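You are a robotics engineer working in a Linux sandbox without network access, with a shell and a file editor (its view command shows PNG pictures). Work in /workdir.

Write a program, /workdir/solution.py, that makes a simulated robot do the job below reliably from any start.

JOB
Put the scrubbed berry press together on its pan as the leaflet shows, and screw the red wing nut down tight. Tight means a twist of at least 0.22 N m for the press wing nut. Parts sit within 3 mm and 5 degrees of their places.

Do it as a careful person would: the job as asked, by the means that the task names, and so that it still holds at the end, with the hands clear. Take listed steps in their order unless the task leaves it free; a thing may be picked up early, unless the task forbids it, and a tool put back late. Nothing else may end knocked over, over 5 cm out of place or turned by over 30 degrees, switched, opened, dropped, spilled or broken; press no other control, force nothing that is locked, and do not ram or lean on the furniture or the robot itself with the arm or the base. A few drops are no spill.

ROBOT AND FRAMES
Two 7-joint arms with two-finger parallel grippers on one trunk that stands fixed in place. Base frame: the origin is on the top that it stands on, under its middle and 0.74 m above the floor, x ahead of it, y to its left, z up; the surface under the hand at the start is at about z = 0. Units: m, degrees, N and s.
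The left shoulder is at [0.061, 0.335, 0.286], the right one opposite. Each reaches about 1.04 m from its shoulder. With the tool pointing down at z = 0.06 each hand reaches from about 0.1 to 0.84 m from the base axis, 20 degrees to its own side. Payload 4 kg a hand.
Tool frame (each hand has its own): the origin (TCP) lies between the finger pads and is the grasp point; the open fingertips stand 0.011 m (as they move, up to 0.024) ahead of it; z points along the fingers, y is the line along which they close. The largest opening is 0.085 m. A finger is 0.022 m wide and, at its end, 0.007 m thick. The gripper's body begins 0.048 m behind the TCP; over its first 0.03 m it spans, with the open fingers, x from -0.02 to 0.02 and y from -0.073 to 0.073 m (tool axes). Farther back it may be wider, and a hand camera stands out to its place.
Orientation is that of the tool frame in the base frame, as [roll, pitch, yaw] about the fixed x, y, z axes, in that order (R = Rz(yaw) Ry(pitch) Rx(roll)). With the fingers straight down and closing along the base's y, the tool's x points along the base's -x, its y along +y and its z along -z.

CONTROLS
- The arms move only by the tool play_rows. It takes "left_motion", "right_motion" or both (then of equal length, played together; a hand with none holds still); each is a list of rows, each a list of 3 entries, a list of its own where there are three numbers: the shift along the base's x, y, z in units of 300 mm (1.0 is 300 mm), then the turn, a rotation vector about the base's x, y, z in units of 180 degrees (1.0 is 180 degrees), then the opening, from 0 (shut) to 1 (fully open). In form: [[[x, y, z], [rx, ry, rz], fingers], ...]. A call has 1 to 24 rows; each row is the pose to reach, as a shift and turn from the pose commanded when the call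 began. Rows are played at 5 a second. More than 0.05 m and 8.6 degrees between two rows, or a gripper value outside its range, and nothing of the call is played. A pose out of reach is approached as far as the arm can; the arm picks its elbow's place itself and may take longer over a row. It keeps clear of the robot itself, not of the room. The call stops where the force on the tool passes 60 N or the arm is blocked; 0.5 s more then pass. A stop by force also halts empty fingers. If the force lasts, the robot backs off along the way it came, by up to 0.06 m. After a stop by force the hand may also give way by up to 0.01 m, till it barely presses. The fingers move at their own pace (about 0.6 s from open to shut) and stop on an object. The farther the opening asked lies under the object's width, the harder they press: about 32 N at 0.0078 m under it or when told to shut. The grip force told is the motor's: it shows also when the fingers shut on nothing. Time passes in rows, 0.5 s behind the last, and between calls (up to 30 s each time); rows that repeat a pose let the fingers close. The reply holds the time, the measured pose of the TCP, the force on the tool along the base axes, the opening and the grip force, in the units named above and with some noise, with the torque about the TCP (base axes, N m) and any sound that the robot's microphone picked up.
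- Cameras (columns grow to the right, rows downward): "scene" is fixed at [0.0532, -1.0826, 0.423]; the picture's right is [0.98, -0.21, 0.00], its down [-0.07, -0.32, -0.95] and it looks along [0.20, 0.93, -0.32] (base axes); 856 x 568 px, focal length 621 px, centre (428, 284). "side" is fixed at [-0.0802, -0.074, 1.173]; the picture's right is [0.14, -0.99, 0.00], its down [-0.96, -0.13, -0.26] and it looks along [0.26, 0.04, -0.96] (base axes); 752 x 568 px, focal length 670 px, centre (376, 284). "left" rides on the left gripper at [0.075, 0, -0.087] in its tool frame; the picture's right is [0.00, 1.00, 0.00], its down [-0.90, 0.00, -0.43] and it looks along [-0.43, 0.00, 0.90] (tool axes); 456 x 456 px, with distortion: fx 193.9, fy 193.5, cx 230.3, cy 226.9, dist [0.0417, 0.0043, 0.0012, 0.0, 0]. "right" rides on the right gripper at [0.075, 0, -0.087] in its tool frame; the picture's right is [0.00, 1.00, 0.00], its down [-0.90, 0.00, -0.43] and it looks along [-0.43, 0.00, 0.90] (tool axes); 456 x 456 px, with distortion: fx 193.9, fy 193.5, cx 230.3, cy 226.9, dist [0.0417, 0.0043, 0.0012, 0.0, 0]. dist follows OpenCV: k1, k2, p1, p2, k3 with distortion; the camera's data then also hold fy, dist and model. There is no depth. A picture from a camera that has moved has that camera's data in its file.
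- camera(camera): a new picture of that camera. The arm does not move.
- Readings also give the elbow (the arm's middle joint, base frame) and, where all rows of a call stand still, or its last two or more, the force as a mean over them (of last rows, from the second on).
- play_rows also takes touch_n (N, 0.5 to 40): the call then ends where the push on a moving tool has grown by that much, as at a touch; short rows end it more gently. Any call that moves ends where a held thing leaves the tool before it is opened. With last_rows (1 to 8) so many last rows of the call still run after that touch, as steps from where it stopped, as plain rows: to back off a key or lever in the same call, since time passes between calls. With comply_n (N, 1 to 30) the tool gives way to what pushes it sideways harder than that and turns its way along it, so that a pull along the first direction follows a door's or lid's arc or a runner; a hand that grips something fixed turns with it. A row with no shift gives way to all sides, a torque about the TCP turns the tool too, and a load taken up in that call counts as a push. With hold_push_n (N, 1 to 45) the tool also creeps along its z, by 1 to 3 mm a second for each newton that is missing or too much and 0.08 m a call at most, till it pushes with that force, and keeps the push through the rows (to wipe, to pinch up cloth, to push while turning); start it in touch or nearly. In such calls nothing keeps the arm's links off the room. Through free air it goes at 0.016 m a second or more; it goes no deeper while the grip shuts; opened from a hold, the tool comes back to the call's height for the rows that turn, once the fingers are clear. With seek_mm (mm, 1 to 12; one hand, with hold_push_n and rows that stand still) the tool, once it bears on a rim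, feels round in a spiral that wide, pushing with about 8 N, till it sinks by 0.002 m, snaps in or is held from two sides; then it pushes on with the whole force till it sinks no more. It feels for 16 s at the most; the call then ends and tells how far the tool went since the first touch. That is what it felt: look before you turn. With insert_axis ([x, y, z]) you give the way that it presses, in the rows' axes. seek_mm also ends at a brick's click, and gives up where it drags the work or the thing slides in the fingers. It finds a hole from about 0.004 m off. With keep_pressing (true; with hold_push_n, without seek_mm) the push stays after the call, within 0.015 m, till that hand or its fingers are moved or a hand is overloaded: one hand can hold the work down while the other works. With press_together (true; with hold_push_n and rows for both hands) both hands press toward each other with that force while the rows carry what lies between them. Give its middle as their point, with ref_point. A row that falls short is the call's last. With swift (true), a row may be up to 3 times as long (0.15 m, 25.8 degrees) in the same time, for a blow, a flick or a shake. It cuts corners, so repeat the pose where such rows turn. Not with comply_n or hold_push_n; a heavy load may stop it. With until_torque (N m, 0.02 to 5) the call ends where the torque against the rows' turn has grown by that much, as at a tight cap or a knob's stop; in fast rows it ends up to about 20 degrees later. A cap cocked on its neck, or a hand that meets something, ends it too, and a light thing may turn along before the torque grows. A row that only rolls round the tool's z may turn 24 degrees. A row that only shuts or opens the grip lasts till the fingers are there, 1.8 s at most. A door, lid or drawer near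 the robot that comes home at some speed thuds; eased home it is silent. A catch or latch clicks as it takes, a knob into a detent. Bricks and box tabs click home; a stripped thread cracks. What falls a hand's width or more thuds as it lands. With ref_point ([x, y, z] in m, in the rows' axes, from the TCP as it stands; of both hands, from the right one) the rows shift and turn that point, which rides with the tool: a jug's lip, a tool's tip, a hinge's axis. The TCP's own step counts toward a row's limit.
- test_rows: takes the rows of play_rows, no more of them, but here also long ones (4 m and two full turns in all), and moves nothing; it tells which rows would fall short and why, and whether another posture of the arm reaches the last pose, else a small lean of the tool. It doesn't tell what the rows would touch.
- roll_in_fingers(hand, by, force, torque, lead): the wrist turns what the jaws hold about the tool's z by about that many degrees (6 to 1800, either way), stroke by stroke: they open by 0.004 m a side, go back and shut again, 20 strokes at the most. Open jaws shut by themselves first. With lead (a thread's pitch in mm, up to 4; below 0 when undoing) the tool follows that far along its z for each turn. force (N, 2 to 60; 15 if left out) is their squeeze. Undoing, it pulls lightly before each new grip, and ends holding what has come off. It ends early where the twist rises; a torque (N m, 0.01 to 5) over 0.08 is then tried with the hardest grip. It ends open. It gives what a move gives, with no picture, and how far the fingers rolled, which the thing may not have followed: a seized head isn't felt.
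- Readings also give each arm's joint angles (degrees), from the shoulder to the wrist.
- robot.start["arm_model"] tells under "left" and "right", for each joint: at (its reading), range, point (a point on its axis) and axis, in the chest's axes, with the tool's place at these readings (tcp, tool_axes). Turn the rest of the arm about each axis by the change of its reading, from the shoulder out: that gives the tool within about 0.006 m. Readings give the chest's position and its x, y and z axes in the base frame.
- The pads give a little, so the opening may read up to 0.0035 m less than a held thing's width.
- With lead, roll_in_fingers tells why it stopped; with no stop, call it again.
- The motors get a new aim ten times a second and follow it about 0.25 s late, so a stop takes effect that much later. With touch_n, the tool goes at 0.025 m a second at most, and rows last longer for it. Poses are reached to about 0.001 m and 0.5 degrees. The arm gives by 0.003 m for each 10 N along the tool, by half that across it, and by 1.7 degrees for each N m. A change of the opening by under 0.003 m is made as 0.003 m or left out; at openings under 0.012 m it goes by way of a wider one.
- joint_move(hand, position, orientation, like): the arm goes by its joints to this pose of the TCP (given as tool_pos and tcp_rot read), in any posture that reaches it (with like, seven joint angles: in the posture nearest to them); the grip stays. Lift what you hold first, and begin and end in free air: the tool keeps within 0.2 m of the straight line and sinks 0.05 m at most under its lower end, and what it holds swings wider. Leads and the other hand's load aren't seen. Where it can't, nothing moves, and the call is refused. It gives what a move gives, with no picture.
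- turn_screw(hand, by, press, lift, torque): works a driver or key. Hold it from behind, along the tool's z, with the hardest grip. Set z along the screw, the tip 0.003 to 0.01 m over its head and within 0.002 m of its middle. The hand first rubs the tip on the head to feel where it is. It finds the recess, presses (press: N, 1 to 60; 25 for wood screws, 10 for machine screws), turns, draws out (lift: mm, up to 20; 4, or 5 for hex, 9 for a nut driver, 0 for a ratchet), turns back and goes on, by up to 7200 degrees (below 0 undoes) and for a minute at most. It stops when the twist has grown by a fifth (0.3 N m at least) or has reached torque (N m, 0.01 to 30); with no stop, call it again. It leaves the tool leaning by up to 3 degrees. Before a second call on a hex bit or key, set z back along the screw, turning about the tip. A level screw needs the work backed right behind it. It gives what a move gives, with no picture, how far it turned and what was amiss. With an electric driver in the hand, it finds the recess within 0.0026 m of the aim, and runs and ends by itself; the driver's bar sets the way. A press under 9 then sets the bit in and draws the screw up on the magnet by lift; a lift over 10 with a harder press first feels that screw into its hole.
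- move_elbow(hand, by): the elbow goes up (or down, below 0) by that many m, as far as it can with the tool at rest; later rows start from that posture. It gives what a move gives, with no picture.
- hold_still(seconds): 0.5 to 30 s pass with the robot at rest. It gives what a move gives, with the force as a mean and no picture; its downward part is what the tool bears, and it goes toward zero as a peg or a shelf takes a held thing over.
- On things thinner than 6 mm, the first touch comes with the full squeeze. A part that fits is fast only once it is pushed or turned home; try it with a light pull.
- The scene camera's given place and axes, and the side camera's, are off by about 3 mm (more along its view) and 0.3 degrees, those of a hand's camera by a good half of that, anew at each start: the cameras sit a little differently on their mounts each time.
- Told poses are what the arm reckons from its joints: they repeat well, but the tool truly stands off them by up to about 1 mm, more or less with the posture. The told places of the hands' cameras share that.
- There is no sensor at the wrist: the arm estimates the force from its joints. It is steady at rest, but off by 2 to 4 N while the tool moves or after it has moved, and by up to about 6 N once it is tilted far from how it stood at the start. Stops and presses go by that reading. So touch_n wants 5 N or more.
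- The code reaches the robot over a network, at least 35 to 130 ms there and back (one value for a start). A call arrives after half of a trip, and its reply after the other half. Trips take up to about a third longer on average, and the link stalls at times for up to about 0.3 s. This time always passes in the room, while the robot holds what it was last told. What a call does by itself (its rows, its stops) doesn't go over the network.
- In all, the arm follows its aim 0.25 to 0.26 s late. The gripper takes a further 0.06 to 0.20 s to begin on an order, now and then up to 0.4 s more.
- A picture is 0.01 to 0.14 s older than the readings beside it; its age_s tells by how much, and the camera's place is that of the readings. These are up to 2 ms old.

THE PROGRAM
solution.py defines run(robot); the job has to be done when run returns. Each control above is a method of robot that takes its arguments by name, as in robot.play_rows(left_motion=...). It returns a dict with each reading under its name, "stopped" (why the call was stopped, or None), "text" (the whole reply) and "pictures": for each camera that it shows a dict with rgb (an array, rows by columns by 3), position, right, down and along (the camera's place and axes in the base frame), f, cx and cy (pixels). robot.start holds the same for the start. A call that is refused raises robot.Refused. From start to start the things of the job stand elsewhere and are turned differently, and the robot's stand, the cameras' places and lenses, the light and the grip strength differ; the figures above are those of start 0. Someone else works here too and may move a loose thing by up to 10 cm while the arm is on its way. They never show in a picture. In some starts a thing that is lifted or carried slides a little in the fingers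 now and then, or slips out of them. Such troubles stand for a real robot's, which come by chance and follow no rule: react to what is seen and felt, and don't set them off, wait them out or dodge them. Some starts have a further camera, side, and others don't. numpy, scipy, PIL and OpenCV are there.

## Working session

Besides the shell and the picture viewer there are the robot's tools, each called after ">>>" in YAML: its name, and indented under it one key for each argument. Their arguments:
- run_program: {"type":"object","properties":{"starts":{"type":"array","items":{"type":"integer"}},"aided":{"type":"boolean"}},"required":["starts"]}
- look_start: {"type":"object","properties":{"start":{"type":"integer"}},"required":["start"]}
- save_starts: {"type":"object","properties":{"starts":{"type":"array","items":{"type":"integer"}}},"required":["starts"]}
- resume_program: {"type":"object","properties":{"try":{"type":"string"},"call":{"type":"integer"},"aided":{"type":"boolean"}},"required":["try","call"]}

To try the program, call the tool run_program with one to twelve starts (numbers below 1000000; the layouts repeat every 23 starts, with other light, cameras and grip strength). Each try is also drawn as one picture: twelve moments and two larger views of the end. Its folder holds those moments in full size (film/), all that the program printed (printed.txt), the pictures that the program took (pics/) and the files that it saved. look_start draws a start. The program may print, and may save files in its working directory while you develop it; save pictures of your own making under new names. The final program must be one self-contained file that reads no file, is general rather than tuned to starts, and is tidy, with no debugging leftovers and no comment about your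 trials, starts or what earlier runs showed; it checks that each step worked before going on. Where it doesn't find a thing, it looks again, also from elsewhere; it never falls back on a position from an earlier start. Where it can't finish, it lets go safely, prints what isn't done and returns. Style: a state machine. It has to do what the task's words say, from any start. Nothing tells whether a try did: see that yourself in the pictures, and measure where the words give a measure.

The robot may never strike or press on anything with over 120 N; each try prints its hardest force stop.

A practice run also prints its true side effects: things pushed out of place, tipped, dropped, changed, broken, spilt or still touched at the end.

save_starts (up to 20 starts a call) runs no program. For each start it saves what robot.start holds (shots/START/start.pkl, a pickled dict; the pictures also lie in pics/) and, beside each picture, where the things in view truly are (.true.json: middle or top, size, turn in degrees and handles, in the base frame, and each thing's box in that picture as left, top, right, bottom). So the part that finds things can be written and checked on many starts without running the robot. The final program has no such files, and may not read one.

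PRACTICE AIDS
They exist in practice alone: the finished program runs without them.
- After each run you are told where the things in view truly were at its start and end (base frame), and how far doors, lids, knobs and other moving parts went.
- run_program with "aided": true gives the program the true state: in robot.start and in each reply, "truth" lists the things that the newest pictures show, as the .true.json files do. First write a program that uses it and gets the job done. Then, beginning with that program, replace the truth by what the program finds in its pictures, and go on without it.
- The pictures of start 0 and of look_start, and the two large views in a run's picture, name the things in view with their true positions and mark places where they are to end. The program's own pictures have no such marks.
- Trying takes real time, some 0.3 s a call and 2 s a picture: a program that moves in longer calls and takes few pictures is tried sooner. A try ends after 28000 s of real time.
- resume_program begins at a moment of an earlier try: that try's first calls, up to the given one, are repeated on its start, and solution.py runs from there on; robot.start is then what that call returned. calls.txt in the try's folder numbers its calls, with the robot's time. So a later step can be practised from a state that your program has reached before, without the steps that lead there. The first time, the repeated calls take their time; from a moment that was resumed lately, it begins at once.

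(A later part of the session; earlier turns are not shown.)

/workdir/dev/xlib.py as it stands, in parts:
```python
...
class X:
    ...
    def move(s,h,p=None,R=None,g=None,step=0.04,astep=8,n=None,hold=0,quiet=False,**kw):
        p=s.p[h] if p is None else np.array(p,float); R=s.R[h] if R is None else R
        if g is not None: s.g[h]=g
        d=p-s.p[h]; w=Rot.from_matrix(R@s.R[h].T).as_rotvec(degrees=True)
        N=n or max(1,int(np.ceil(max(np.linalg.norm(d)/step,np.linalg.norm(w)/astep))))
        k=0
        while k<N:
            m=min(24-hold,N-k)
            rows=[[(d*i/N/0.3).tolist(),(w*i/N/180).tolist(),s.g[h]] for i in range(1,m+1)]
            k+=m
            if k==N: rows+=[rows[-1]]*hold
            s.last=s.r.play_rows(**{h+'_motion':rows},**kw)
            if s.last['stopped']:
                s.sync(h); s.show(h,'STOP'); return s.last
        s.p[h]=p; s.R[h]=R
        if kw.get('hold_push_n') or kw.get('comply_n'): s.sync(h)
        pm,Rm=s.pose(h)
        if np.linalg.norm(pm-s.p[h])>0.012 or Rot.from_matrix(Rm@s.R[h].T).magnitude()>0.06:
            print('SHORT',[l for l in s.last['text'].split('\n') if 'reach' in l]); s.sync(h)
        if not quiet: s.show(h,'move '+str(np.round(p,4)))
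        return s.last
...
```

```bash
cd /workdir && grep -v -E '^$|^      pan' runs/013_start5/printed.txt | awk '/CHOOSE wing/{f=1} f' | tail -n +14 | sed -e 's/play_ //' -e "s/'hold_push_n'/hp/" -e "s/'until_torque'/ut/" -e 's/ q \[.*, \(-\?[0-9]*\)\] / q7 \1 /' | grep -v -E "^   #[0-9]+ [0-9.]+s\([0-9]+\) [lr] (2|3|10|6) +(\{'touch_n': 8.0\})? +\[.* w 0.04" | cut -c1-260 | head -60
```

```text
   #555 1067.4s(1136) r 3  [0.5085, -0.31, 0.0313] [179.8, 0.0, 8.9] F [-1.3, -0.1, 1.4] T [0.07, -0.28, 0.12] w 0.0303 41.9 q7 7   
   #556 1069.0s(1138) r 5  [0.5087, -0.3104, 0.0716] [179.8, 0.0, 8.4] F [-1.9, -0.8, -2.6] T [0.04, -0.12, -0.18] w 0.0303 41.5 q7 7   
   #557 1070.7s(1141) r 6  [0.5089, -0.3103, 0.3104] [179.8, 0.1, 8.5] F [-0.9, 0.3, -4.8] T [-0.11, -0.07, 0.01] w 0.0303 42.0 q7 6   
   #558 1075.4s(1146) joint r 0 {'like': [31, 21, 1, 79, 0, 80, 83]} [0.4609, -0.0967, 0.3103] [180.0, 0.4, 112.9] F [0.3, -0.6, -3.6] T [0.1, -0.13, -0.01] w 0.0303 41.6 q7 83   
   #559 1080.1s(1152) joint r 0 {'like': [58, 23, 0, 76, 0, 80, 160]} [0.3143, 0.0741, 0.3103] [-179.8, 0.0, -142.6] F [-1.1, -1.1, -3.1] T [0.19, -0.27, -0.06] w 0.0303 41.6 q7 158   
   #560 1081.3s(1153) r 3  [0.3133, 0.0736, 0.2613] [-179.8, 0.0, -142.2] F [-1.5, 0.2, -3.7] T [-0.15, -0.16, 0.03] w 0.0303 41.6 q7 159   
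   #561 camera {'camera': 'right'} 
@561 inhand [0.7, -0.1, -0.3] 0.2 0.62
   #562 1083.0s(1156) r 5  [0.3157, 0.0757, 0.2389] [179.8, 0.3, -142.2] F [-2.5, 1.4, -2.6] T [-0.3, -0.28, 0.23] w 0.0303 42.4 q7 159   
   #563 1084.4s(1157) r 4  [0.3156, 0.0752, 0.2394] [179.8, 0.3, -142.2] F [-1.4, 0.7, -1.0] T [-0.19, -0.11, 0.26] w 0.0303 42.1 q7 159   
   #564 camera {'camera': 'right'} 
@564 inhand [-6.7, -0.0, 6.1] -2.0 0.68
   #565 1085.9s(1160) r 4  [0.3105, 0.0722, 0.2348] [-179.7, -1.9, -142.1] F [0.0, 1.0, -1.2] T [-0.22, 0.03, 0.09] w 0.0303 41.7 q7 159   
   #566 1087.3s(1161) r 4  [0.3109, 0.0717, 0.2358] [179.9, -1.7, -142.1] F [-2.0, 1.4, -1.1] T [-0.26, -0.22, 0.15] w 0.0303 41.6 q7 159   
   #567 1088.6s(1163) r 4  [0.3109, 0.0714, 0.2348] [179.9, -1.7, -142.1] F [-2.9, 0.9, -2.5] T [-0.17, -0.46, 0.14] w 0.0303 41.4 q7 159   
   #568 1090.3s(1165) r 7 {'touch_n': 6} [0.3109, 0.0711, 0.2192] [179.9, -1.7, -142.1] F [-0.5, 0.1, -2.0] T [-0.11, 0.04, 0.18] w 0.0303 41.7 q7 159 stopped in row 6 (right hand): the force on the tool changed by as much as was asked; the commanded pose now 
   #569 1094.9s(1171) r 8 {hp: 4, ut: 0.45} [0.3099, 0.0723, 0.2193] [-178.7, 1.2, 64.3] F [-1.5, 1.2, 2.0] T [-0.13, -0.13, 0.16] w 0.0303 41.6 q7 19   
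   #570 1098.0s(1176) r 5 {hp: 4, ut: 0.45} [0.31, 0.072, 0.219] [178.5, 0.7, -31.7] F [-2.7, 0.7, -0.5] T [-0.11, -0.18, 0.05] w 0.0303 41.7 q7 -67   
   #573 1102.9s(1179) r 8  [0.3114, 0.0717, 0.2463] [-178.3, 0.1, 112.5] F [-1.8, 0.2, 0.1] T [-0.05, -0.23, 0.03] w 0.0433 0.1 q7 22   
   #576 1107.3s(1183) r 3  [0.3136, 0.0744, 0.2196] [-179.3, -0.6, 148.3] F [5.2, 7.8, 2.7] T [-0.08, -0.47, -0.02] w 0.0303 41.5 q7 47   
   #577 1112.5s(1189) r 7 {hp: 4, ut: 0.45} [0.3146, 0.0746, 0.2154] [-179.8, 0.9, 11.9] F [4.6, 5.7, 3.1] T [-0.08, -0.24, 0.12] w 0.0303 42.0 q7 -68   
   #580 1118.0s(1193) r 8  [0.3099, 0.0713, 0.2397] [-178.8, -1.2, 155.9] F [-0.9, 1.2, -0.3] T [-0.2, -0.1, 0.12] w 0.0433 0.0 q7 54   
   #583 1122.6s(1197) r 3  [0.3095, 0.0736, 0.2123] [-179.8, -1.7, -168.2] F [-1.9, 5.8, -0.2] T [-0.39, -0.2, 0.21] w 0.0303 41.7 q7 84   
   #584 1127.1s(1203) r 8 {hp: 4, ut: 0.45} [0.3193, 0.0779, 0.2111] [-179.6, -0.4, 36.4] F [16.0, 12.9, 5.2] T [0.2, -0.18, 0.0] w 0.0303 41.8 q7 -48   
   #585 1128.3s(1205) r 1 {hp: 4, ut: 0.45} [0.3202, 0.0762, 0.2109] [-179.6, -0.1, 17.0] F [14.1, 10.7, 3.0] T [0.04, -0.48, -0.08] w 0.0303 42.2 q7 -64   
   #588 1133.8s(1209) r 8  [0.31, 0.0719, 0.234] [-179.4, -0.7, 161.7] F [-0.1, 0.6, -0.1] T [-0.13, 0.07, 0.07] w 0.0433 0.0 q7 58   
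   #591 1138.3s(1212) r 3  [0.3096, 0.073, 0.2058] [179.8, -0.9, -162.6] F [1.4, 5.1, 1.0] T [-0.18, -0.04, 0.07] w 0.0303 41.7 q7 88   
   #592 1143.0s(1218) r 8 {hp: 4, ut: 0.45} [0.3189, 0.078, 0.2046] [-179.6, -0.6, 38.3] F [12.2, 14.6, 2.9] T [-0.09, -0.58, 0.09] w 0.0303 41.5 q7 -48   
   #593 1144.1s(1219) r 1 {hp: 4, ut: 0.45} [0.3197, 0.0762, 0.2044] [-179.7, -0.2, 18.6] F [14.0, 11.1, 2.7] T [0.13, -0.49, 0.06] w 0.0303 42.1 q7 -64   
   #596 1149.7s(1224) r 8  [0.3098, 0.0712, 0.2275] [-179.3, -0.9, 163.2] F [-1.1, 1.5, 1.2] T [-0.27, -0.02, 0.21] w 0.0433 0.1 q7 59   
   #599 1154.0s(1228) r 3  [0.3095, 0.0726, 0.1999] [179.9, -1.1, -160.9] F [-0.2, 4.0, -0.1] T [0.06, -0.17, 0.0] w 0.0303 41.9 q7 90   
   #600 1159.8s(1237) r 8 {hp: 4, ut: 0.45} [0.3191, 0.0779, 0.1988] [-179.6, -0.5, 39.0] F [13.6, 14.7, 2.7] T [-0.01, -0.54, 0.09] w 0.0303 41.9 q7 -48   
   #601 1160.8s(1238) r 1 {hp: 4, ut: 0.45} [0.3202, 0.0763, 0.1987] [-179.6, -0.2, 19.0] F [14.3, 11.0, 2.9] T [-0.02, -0.63, 0.07] w 0.0303 42.2 q7 -64   
   #604 1166.6s(1244) r 8  [0.3099, 0.0714, 0.2214] [-179.0, -1.4, 163.8] F [-1.6, -0.3, 1.0] T [0.02, -0.21, 0.03] w 0.0433 0.4 q7 61   
   #607 1170.9s(1247) r 3  [0.3092, 0.0727, 0.1937] [-180.0, -1.7, -160.6] F [-1.8, 3.1, 0.2] T [-0.14, 0.01, 0.14] w 0.0314 40.9 q7 91   
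   #608 1175.2s(1253) r 8 {hp: 4, ut: 0.45} [0.3169, 0.0775, 0.1921] [-179.9, -0.2, 54.0] F [11.1, 15.8, 4.1] T [-0.28, -0.36, 0.15] w 0.0311 39.2 q7 -34   
   #609 1176.7s(1255) r 2 {hp: 4, ut: 0.45} [0.3162, 0.0751, 0.1914] [-180.0, 0.1, 18.1] F [9.8, 11.2, 3.1] T [-0.25, -0.31, 0.11] w 0.0307 37.8 q7 -64   
   #612 1182.5s(1260) r 8  [0.3105, 0.0713, 0.2156] [-179.0, -0.7, 162.2] F [0.4, 1.6, 0.8] T [-0.14, -0.17, 0.12] w 0.0433 1.0 q7 57   
   #615 1186.9s(1265) r 3  [0.3087, 0.0725, 0.1888] [-179.9, -1.2, -161.6] F [-2.2, 2.1, 2.5] T [0.03, -0.09, 0.07] w 0.0311 42.0 q7 88   
   #616 1193.8s(1297) r 8 {hp: 4, ut: 0.45} [0.3194, 0.0786, 0.1884] [-179.8, -0.3, 40.2] F [15.8, 16.8, 3.8] T [-0.12, -0.56, 0.27] w 0.0311 41.8 q7 -49   
   #617 1194.9s(1304) r 1 {hp: 4, ut: 0.45} [0.3204, 0.0765, 0.1882] [-179.9, -0.2, 20.4] F [15.8, 10.7, 7.2] T [-0.15, -0.52, 0.24] w 0.0311 41.9 q7 -65   
   #620 1200.5s(1312) r 8  [0.3099, 0.0711, 0.2108] [-179.3, -0.6, 164.8] F [0.4, 2.5, -1.0] T [-0.31, -0.16, 0.01] w 0.0437 0.5 q7 60   
   #623 1205.9s(1324) r 3  [0.3095, 0.0727, 0.1885] [179.8, -1.0, -159.3] F [0.0, 1.4, 5.6] T [-0.11, -0.12, -0.02] w 0.0311 40.3 q7 91   
   #624 1210.1s(1336) r 8 {hp: 4, ut: 0.45} [0.3119, 0.0793, 0.1886] [-179.9, -1.5, 121.5] F [-0.8, 0.9, -2.0] T [-0.24, -0.08, -0.09] w 0.0311 39.6 q7 21 stopped in row 5 (right hand): the torque grew by the amount asked; the commanded pose is now the measure
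   #625 1211.7s(1340) hold_ r 0 {'seconds': 1} [0.3119, 0.0793, 0.1886] [-179.9, -1.5, 121.7] F [-0.6, 0.1, -2.1] T [-0.17, -0.02, -0.06] w 0.0311 39.8 q7 21   
@625 release wing nut off [1.3, 7.4, -13.7]
   #626 1213.0s(1343) r 3  [0.3119, 0.0792, 0.1886] [-179.9, -1.5, 121.9] F [-1.3, -0.4, -1.3] T [-0.09, -0.15, 0.11] w 0.0392 0.1 q7 22   
   #627 1214.6s(1343) r 5  [0.3116, 0.0789, 0.2288] [-180.0, -1.6, 121.9] F [-2.2, -0.2, -0.4] T [-0.12, -0.14, -0.13] w 0.0396 0.0 q7 24   
   #628 1215.6s(1344) r 2  [0.3113, 0.079, 0.2583] [-180.0, -1.6, 121.9] F [0.1, 1.0, -2.4] T [-0.21, 0.17, -0.04] w 0.0614 0.1 q7 25   
   #629 camera {'camera': 'right'} 
@629 sight wing nut False [0.26, 164.0] [0.0, 0.0] err [-0.6, 0.6, 20.3] tilt 0
   #630 1219.2s(1346) r 14  [0.3107, 0.0717, 0.3098] [179.8, -1.9, -141.7] F [-0.1, -0.5, -1.6] T [-0.03, 0.06, -0.06] w 0.0614 0.2 q7 119   
   #631 1222.0s(1348) joint r 0 {'like': [7, 21, -46, 84, 26, 99, 123]} [0.3775, -0.173, 0.3437] [-159.1, -0.4, 176.5] F [-0.8, 1.9, -1.3] T [-0.4, 0.06, 0.04] w 0.0614 0.0 q7 123   
   #632 1224.8s(1349) joint r 0 {'like': [-7, -10, 0, 94, 0, 95, 127]} [0.2996, -0.3559, 0.4203] [-180.0, 0.1, 120.2] F [-0.9, 0.0, -1.2] T [-0.02, 0.07, -0.02] w 0.0614 0.1 q7 127   
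The press is put together and its wing nut is tight.
cpu 60.204005555
```

View /workdir/runs/013_start5/film.png

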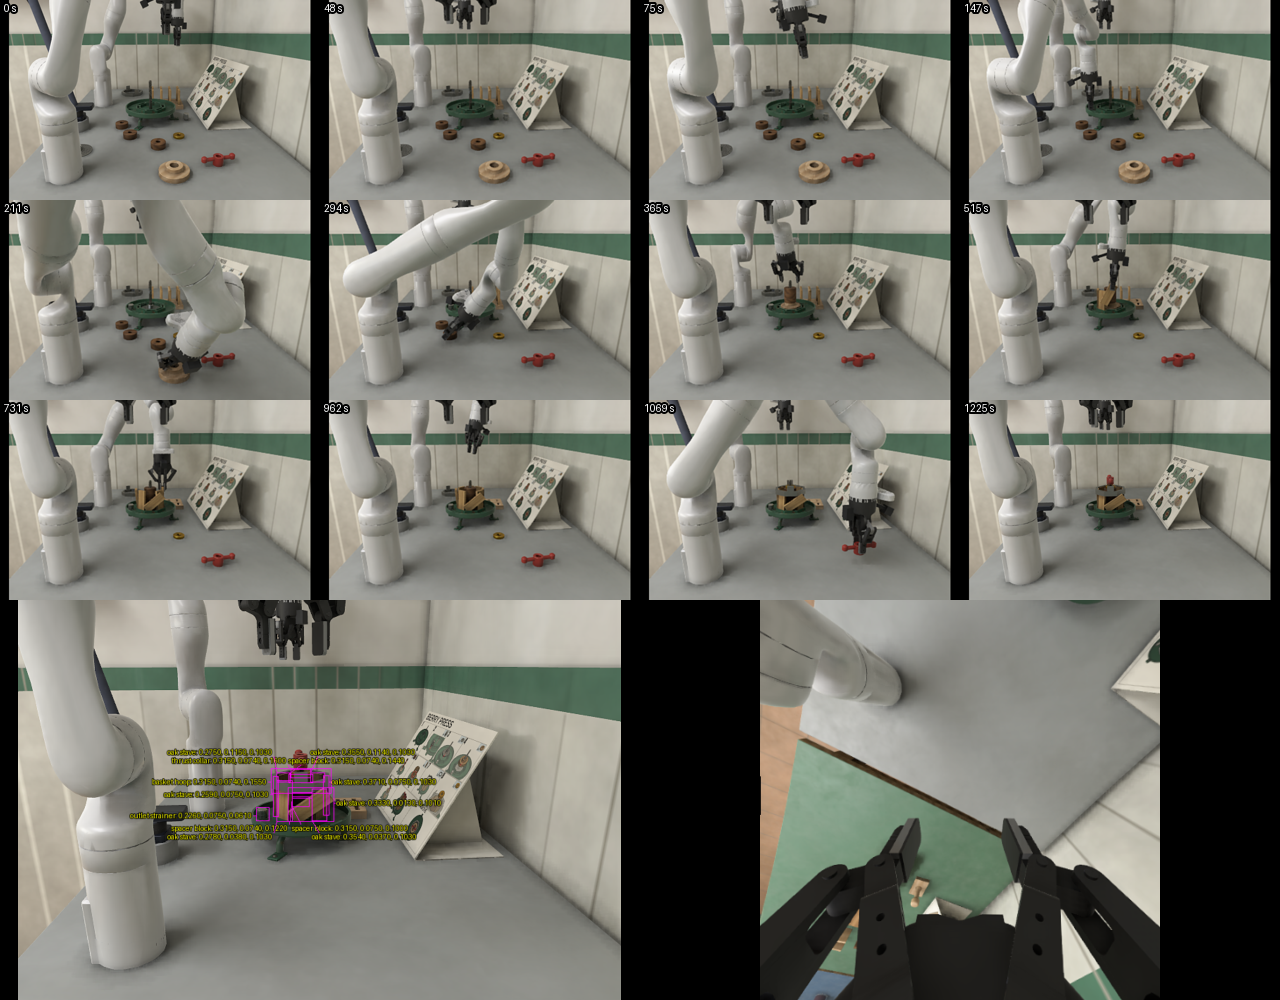

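```bash
cd /workdir; ls; ls src dev runs; wc -l src/*; cat build.sh
```

```text
__pycache__
build.sh
dev
pics
runs
shots
solution.py
src
start0
v
dev:
common.py
fake.py
geo.py
held.py
hook.py
plan_all.py
replay.py
sheet.py
x1.py
x2.py
xlib.py

runs:
003_start5
004_start0
005_start0
006_start0
007_start0
008_start21
009_start0
009_start19
010_start10
010_start11
010_start13
010_start17
010_start18
010_start2
010_start21
010_start3
010_start4
010_start5
010_start6
010_start8
011_start0
011_start10
011_start20
011_start4
012_start0
012_start10
012_start20
012_start4
013_start0
013_start1
013_start10
013_start13
013_start20
013_start3
013_start4
013_start5

src:
a_head.py
b_kin.py
c_shapes.py
d_view.py
e_parts.py
f_find.py
g_arm.py
h_world.py
j_job.py
   82 src/a_head.py
  120 src/b_kin.py
  121 src/c_shapes.py
  237 src/d_view.py
  129 src/e_parts.py
  148 src/f_find.py
  160 src/g_arm.py
  139 src/h_world.py
  336 src/j_job.py
 1472 total
#!/bin/bash
# ./build.sh            -> final program
# ./build.sh dev [file] -> with the logging hook (and an experiment that redefines run)
cd /workdir
cat src/*.py > solution.py
if [ "$1" = dev ]; then [ -n "$2" ] && cat "$2" >> solution.py; cat dev/hook.py >> solution.py; fi
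python3 -m py_compile solution.py && wc -l solution.py
```

```bash
cd /workdir; cat src/a_head.py src/b_kin.py src/c_shapes.py
```

```text
"""Assembles the berry press on its pan and screws the wing nut down.

The parts are found with the hand cameras by fitting their known shapes to the
edges in the pictures. Each grasp is planned on a model of the arms and of what
stands on the table. A state machine (class Job) takes the parts in the
leaflet's order and checks each one before it goes on.

Lengths are in metres and angles in degrees, joint angles in radians.
"""
import itertools
from dataclasses import dataclass, field, replace
from functools import cached_property

import cv2
import numpy as np
from scipy.spatial import cKDTree
from scipy.spatial.transform import Rotation

UP = np.array([0.0, 0.0, 1.0])


# ---------------------------------------------------------------- poses

def shift(x=0.0, y=0.0, z=0.0):
    pose = np.eye(4)
    pose[:3, 3] = x, y, z
    return pose


def turn(axis, degrees):
    i, j = {"x": (1, 2), "y": (2, 0), "z": (0, 1)}[axis]
    cos, sin = np.cos(np.radians(degrees)), np.sin(np.radians(degrees))
    pose = np.eye(4)
    pose[[i, i, j, j], [i, j, i, j]] = cos, -sin, sin, cos
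    return pose


def inverse(pose):
    return np.linalg.inv(pose)


def apply(pose, points):
    return np.asarray(points) @ pose[:3, :3].T + pose[:3, 3]


def nudged(pose, change):
    """The pose shifted and turned about its own origin, in the outer frame's axes."""
    new = pose.copy()
    new[:3, :3] = Rotation.from_rotvec(change[3:], degrees=True).as_matrix() @ pose[:3, :3]
    new[:3, 3] += change[:3]
    return new


def difference(goal, start):
    """The change that nudges start onto goal."""
    twist = Rotation.from_matrix(goal[..., :3, :3] @ np.swapaxes(start[..., :3, :3], -1, -2))
    return np.concatenate([goal[..., :3, 3] - start[..., :3, 3], twist.as_rotvec(degrees=True)], axis=-1)


def length(vectors):
    return np.sqrt(np.einsum("...i,...i", vectors, vectors))


def unit(vectors):
    return vectors / np.maximum(length(vectors), 1e-12)[..., None]


def wrapped(degrees, period=360.0):
    return (degrees + period / 2) % period - period / 2


def heading(vector):
    return np.degrees(np.arctan2(vector[1], vector[0]))


def angle_between(a, b):
    return np.degrees(np.arccos(np.clip(unit(a) @ unit(b), -1, 1)))


def aimed(azimuth, tilt=0.0):
    """A tool that points down, then swung by tilt toward azimuth, its camera on that side."""
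    return turn("z", azimuth) @ turn("y", -tilt) @ turn("x", 180)


# ---------------------------------------------------------------- the robot's body

FULL_OPENING = 0.085


def fingertip(opening):
    """How far the fingertips stand ahead of the TCP."""
    return np.sqrt(0.0572 ** 2 - (opening / 2 - 0.0052) ** 2) - 0.0325


def hand_spheres(opening):
    """The gripper, its camera and the wrist as spheres (x, y, z, radius) in the tool frame."""
    y, tip, share = opening / 2, fingertip(opening), opening / FULL_OPENING
    knee = (0.007, y + 0.025, tip - 0.047, 0.008)
    quarter = [(0.007, y + 0.0035, tip - 0.004, 0.004), (0.0, y + 0.0035, tip - 0.004, 0.004),
               *np.linspace((0.004, y + 0.007, tip - 0.013, 0.007), (0.004, y + 0.007, tip - 0.033, 0.007), 3),
               *np.linspace(knee, (0.007, 0.058 + 0.006 * share, -0.062 - 0.026 * share, 0.008), 5),
               *np.linspace((0.012, y + 0.008, tip - 0.046, 0.008), (0.012, 0.013, -0.079, 0.008), 5)]
    half = [(0, 0.012, -0.068, 0.02), (0, 0.024, -0.088, 0.02), (0.024, 0.012, -0.112, 0.015),
            (-0.044, 0.011, -0.093, 0.015), (-0.044, 0.011, -0.11, 0.015), (0.062, 0.028, -0.155, 0.022)]
    middle = [(0.084, 0, -0.099, 0.019), (0.055, 0, -0.113, 0.01), (0.062, 0, -0.155, 0.022),
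              (0, 0, -0.125, 0.04), (0, 0, -0.16, 0.042), (0, 0, -0.2, 0.045), (0, 0, -0.25, 0.055)]
    half += [(side * x, y, z, radius) for x, y, z, radius in quarter for side in (-1, 1)]
    return np.array(middle + [(x, side * y, z, radius) for x, y, z, radius in half for side in (-1, 1)])


class Kinematics:
    """One arm's joints. The methods work on many postures (rows of joint angles) at once."""

    LINK_RADIUS = 0.065

    def __init__(self, start, hand):
        model = start["arm_model"][hand]
        chest = np.eye(4)
        chest[:3, :3], chest[:3, 3] = np.transpose(start["chest axes"]), start["chest position"]
        tool = np.eye(4)
        tool[:3, :3] = Rotation.from_matrix(np.transpose(model["tool_axes"])).as_matrix()
        tool[:3, 3] = model["tcp"]
        self.tool = chest @ tool
        self.zero = np.radians(model["at"])
        self.low, self.high = np.radians(model["range"]).T
        self.points = apply(chest, model["point"])
        self.axes = unit(np.array(model["axis"]) @ chest[:3, :3].T)
        self.skews = np.array([np.cross(np.eye(3), axis) for axis in self.axes])
        self.shoulder = self.points[1]

    def chain(self, postures):
        """The tool's pose, and a point and the axis of each joint."""
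        count = len(postures)
        angles = (postures - self.zero)[:, :, None, None]
        turns = np.eye(3) + np.sin(angles) * self.skews + (1 - np.cos(angles)) * (self.skews @ self.skews)
        frames = np.tile(np.eye(4), (count, 7, 1, 1))
        frames[..., :3, :3] = turns
        frames[..., :3, 3] = self.points - np.einsum("njab,jb->nja", turns, self.points)
        for joint in range(1, 7):
            frames[:, joint] = frames[:, joint - 1] @ frames[:, joint]
        points = np.einsum("njab,jb->nja", frames[..., :3, :3], self.points) + frames[..., :3, 3]
        return frames[:, 6] @ self.tool, points, np.einsum("njab,jb->nja", frames[..., :3, :3], self.axes)

    def pose(self, posture):
        return self.chain(posture[None])[0][0]

    def follow(self, postures, goals, steps):
        """Postures that reach the goals with the least joint motion, as the arm does in rows."""
        for _ in range(steps):
            tools, points, axes = self.chain(postures)
            error = difference(goals, tools)
            error[:, 3:] = np.radians(error[:, 3:])
            columns = np.concatenate([np.cross(axes, tools[:, None, :3, 3] - points), axes], axis=2)
            damped = columns.transpose(0, 2, 1) @ columns + 1e-4 * np.eye(6)
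            step = (columns @ np.linalg.solve(damped, error[..., None]))[..., 0]
            postures = postures + step / np.maximum(1, np.abs(step).max(axis=1) / 0.5)[:, None]
        return postures

    def reaches(self, postures, goals):
        error = difference(goals, self.chain(postures)[0])
        return (length(error[:, :3]) < 0.002) & (length(error[:, 3:]) < 1.0)

    def leeway(self, postures):
        """Degrees to the nearest joint limit."""
        return np.degrees(np.minimum(postures - self.low, self.high - postures).min(axis=1))

    def solutions(self, goals, swivels=(-50, 0, 50)):
        """Elbow-up postures for the goals, and which goal each one reaches."""
        which, swivel = np.array(list(itertools.product(range(len(goals)), swivels))).T
        goals = goals[which]
        reach = length(self.tool[:3, 3] - self.points[5])
        wrists = goals[:, :3, 3] - reach * goals[:, :3, 2]
        postures = np.tile(np.radians([0.0, 25, 0, 100, 0, 55, 0]), (len(goals), 1))
        postures[:, 0] = np.radians(self.axes[0, 2] * heading((wrists - self.shoulder).T) + swivel)
        postures[:, 2] = np.radians(swivel)
        for _ in range(12):
            _, points, axes = self.chain(postures)
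            columns = np.cross(axes, points[:, 5:6] - points)[:, [0, 1, 3]]
            damped = columns @ columns.transpose(0, 2, 1) + 1e-3 * np.eye(3)
            step = np.linalg.solve(damped, columns @ (wrists - points[:, 5])[..., None])[..., 0]
            postures[:, [0, 1, 3]] += np.clip(step, -0.4, 0.4)
        for joint in (4, 5, 6):
            tools, _, axes = self.chain(postures)
            axis, column = axes[:, joint], 0 if joint == 6 else 2
            now, wanted = np.cross(axis, tools[:, :3, column]), np.cross(axis, goals[:, :3, column])
            postures[:, joint] += np.arctan2((np.cross(now, wanted) * axis).sum(1), (now * wanted).sum(1))
        flipped = postures * [1, 1, 1, 1, 1, -1, 1] + [0, 0, 0, 0, np.pi, 0, np.pi]
        goals, which = np.concatenate([goals, goals]), np.concatenate([which, which])
        postures = wrapped(self.follow(np.concatenate([postures, flipped]), goals, 3), 2 * np.pi)
        good = self.reaches(postures, goals) & (self.leeway(postures) > 3)
        return postures[good], which[good]

    def spheres(self, postures, carried):
        """The hand's and the links' spheres; carried holds those that ride with the tool."""
        tools, points, _ = self.chain(postures)
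        carried = np.broadcast_to(carried, (len(postures),) + carried.shape[-2:])
        hand = carried.copy()
        hand[..., :3] = carried[..., :3] @ tools[:, :3, :3].transpose(0, 2, 1) + tools[:, None, :3, 3]
        shoulder, elbow, wrist = points[:, 1:2], points[:, 3:4], points[:, 5:6]
        centres = np.concatenate([shoulder + np.linspace(0.55, 1, 4)[:, None] * (elbow - shoulder),
                                  elbow + np.linspace(0.2, 1, 5)[:, None] * (wrist - elbow)], axis=1)
        return hand, np.pad(centres, ((0, 0), (0, 0), (0, 1)), constant_values=self.LINK_RADIUS)


# ---------------------------------------------------------------- shapes

EDGE_SPACING = 0.0025


def segment(a, b):
    """Points along an edge, each followed by the edge's direction."""
    a, b = np.asarray(a, float), np.asarray(b, float)
    count = int(np.clip(length(b - a) / EDGE_SPACING, 2, 40))
    shares = np.arange(1, count)[:, None] / count
    return np.hstack([a + shares * (b - a), np.tile(unit(b - a), (count - 1, 1))])


def circle(centre, radius, u=(1, 0, 0), v=(0, 1, 0)):
    angles = np.linspace(0, 2 * np.pi, int(np.clip(2 * np.pi * radius / EDGE_SPACING, 28, 96)), endpoint=False)
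    cos, sin = np.cos(angles)[:, None], np.sin(angles)[:, None]
    return np.hstack([centre + radius * (cos * u + sin * v), cos * v - sin * u])


def outside(*gaps):
    """The signed distance to a solid, from the signed distances to its slabs."""
    return np.sqrt(sum(np.maximum(gap, 0) ** 2 for gap in gaps)) + np.minimum(np.maximum.reduce(gaps), 0)


class Tube:
    """A round tube or disc about the z axis."""

    def __init__(self, inner, outer, bottom, top, at=(0.0, 0.0)):
        self.inner, self.outer, self.bottom, self.top, self.at = inner, outer, bottom, top, at
        self.rims = [circle(np.array([*at, z]), radius) for radius in (inner, outer) if radius for z in (bottom, top)]

    def distance(self, points):
        radius, z = np.hypot(points[..., 0] - self.at[0], points[..., 1] - self.at[1]), points[..., 2]
        across = np.maximum(radius - self.outer, self.inner - radius) if self.inner else radius - self.outer
        return outside(across, np.maximum(z - self.top, self.bottom - z))

    def edges(self, eye):
        to_eye = eye[:2] - self.at
        if length(to_eye) <= self.outer:
            return self.rims
        sides = np.arctan2(to_eye[1], to_eye[0]) + np.array([-1, 1]) * np.arccos(self.outer / length(to_eye))
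        feet = self.at + self.outer * np.column_stack([np.cos(sides), np.sin(sides)])
        return self.rims + [segment([*foot, self.bottom], [*foot, self.top]) for foot in feet]


class Octagon:
    """An eight-sided tube about the z axis, measured to its flats; one flat faces x."""

    def __init__(self, inner, outer, bottom, top):
        self.inner, self.outer, self.bottom, self.top = inner, outer, bottom, top
        half = np.tan(np.pi / 8)
        self.rims = [segment(*apply(turn("z", angle), [(flat, -half * flat, z), (flat, half * flat, z)]))
                     for flat in (inner, outer) for z in (bottom, top) for angle in range(0, 360, 45)]

    def distance(self, points):
        x, y, z = np.abs(points[..., 0]), np.abs(points[..., 1]), points[..., 2]
        flat = np.maximum(np.maximum(x, y), (x + y) / np.sqrt(2))
        return outside(np.maximum(flat - self.outer, self.inner - flat), np.maximum(z - self.top, self.bottom - z))

    def edges(self, eye):
        return self.rims


class Block:
    def __init__(self, size, pose):
        self.half, self.to_local = np.array(size) / 2, inverse(pose)
        corners = np.array(list(itertools.product((-1, 1), repeat=3)))
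        self.rims = [segment(*apply(pose, [a * self.half, b * self.half]))
                     for a, b in itertools.combinations(corners, 2) if (a != b).sum() == 1]

    def distance(self, points):
        return outside(*np.moveaxis(np.abs(apply(self.to_local, points)) - self.half, -1, 0))

    def edges(self, eye):
        return self.rims


class Rod:
    def __init__(self, a, b, radius):
        self.a, self.b, self.radius = np.array(a, float), np.array(b, float), radius

    def distance(self, points):
        span = self.b - self.a
        share = np.clip((points - self.a) @ span / (span @ span), 0, 1)
        return length(points - self.a - share[..., None] * span) - self.radius

    def edges(self, eye):
        side = self.radius * unit(np.cross(self.b - self.a, eye - self.a))
        return [segment(self.a + offset, self.b + offset) for offset in (side, -side)]


class Ball:
    def __init__(self, centre, radius):
        self.centre, self.radius = np.array(centre, float), radius

    def distance(self, points):
        return length(points - self.centre) - self.radius

    def edges(self, eye):
        _, u, v = np.linalg.svd((eye - self.centre)[None])[2]
        return [circle(self.centre, self.radius, u, v)]


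class Shape:
    """A union of solids. Its edges are theirs, unless others are given."""

    def __init__(self, *solids, edges=None):
        self.solids, self.fixed_edges = solids, edges
        self.hulls = [np.vstack([edge[:, :3] for eye in 5 * np.eye(3) + 0.1 for edge in solid.edges(eye)])
                      for solid in solids]
        self.points = np.vstack(self.hulls)
        self.middle = (self.points.min(axis=0) + self.points.max(axis=0)) / 2
        self.radius = length(self.points - self.middle).max()

    def distance(self, points):
        return np.minimum.reduce([solid.distance(points) for solid in self.solids])

    def edges(self, eye):
        return self.fixed_edges or [edge for solid in self.solids for edge in solid.edges(eye)]
```

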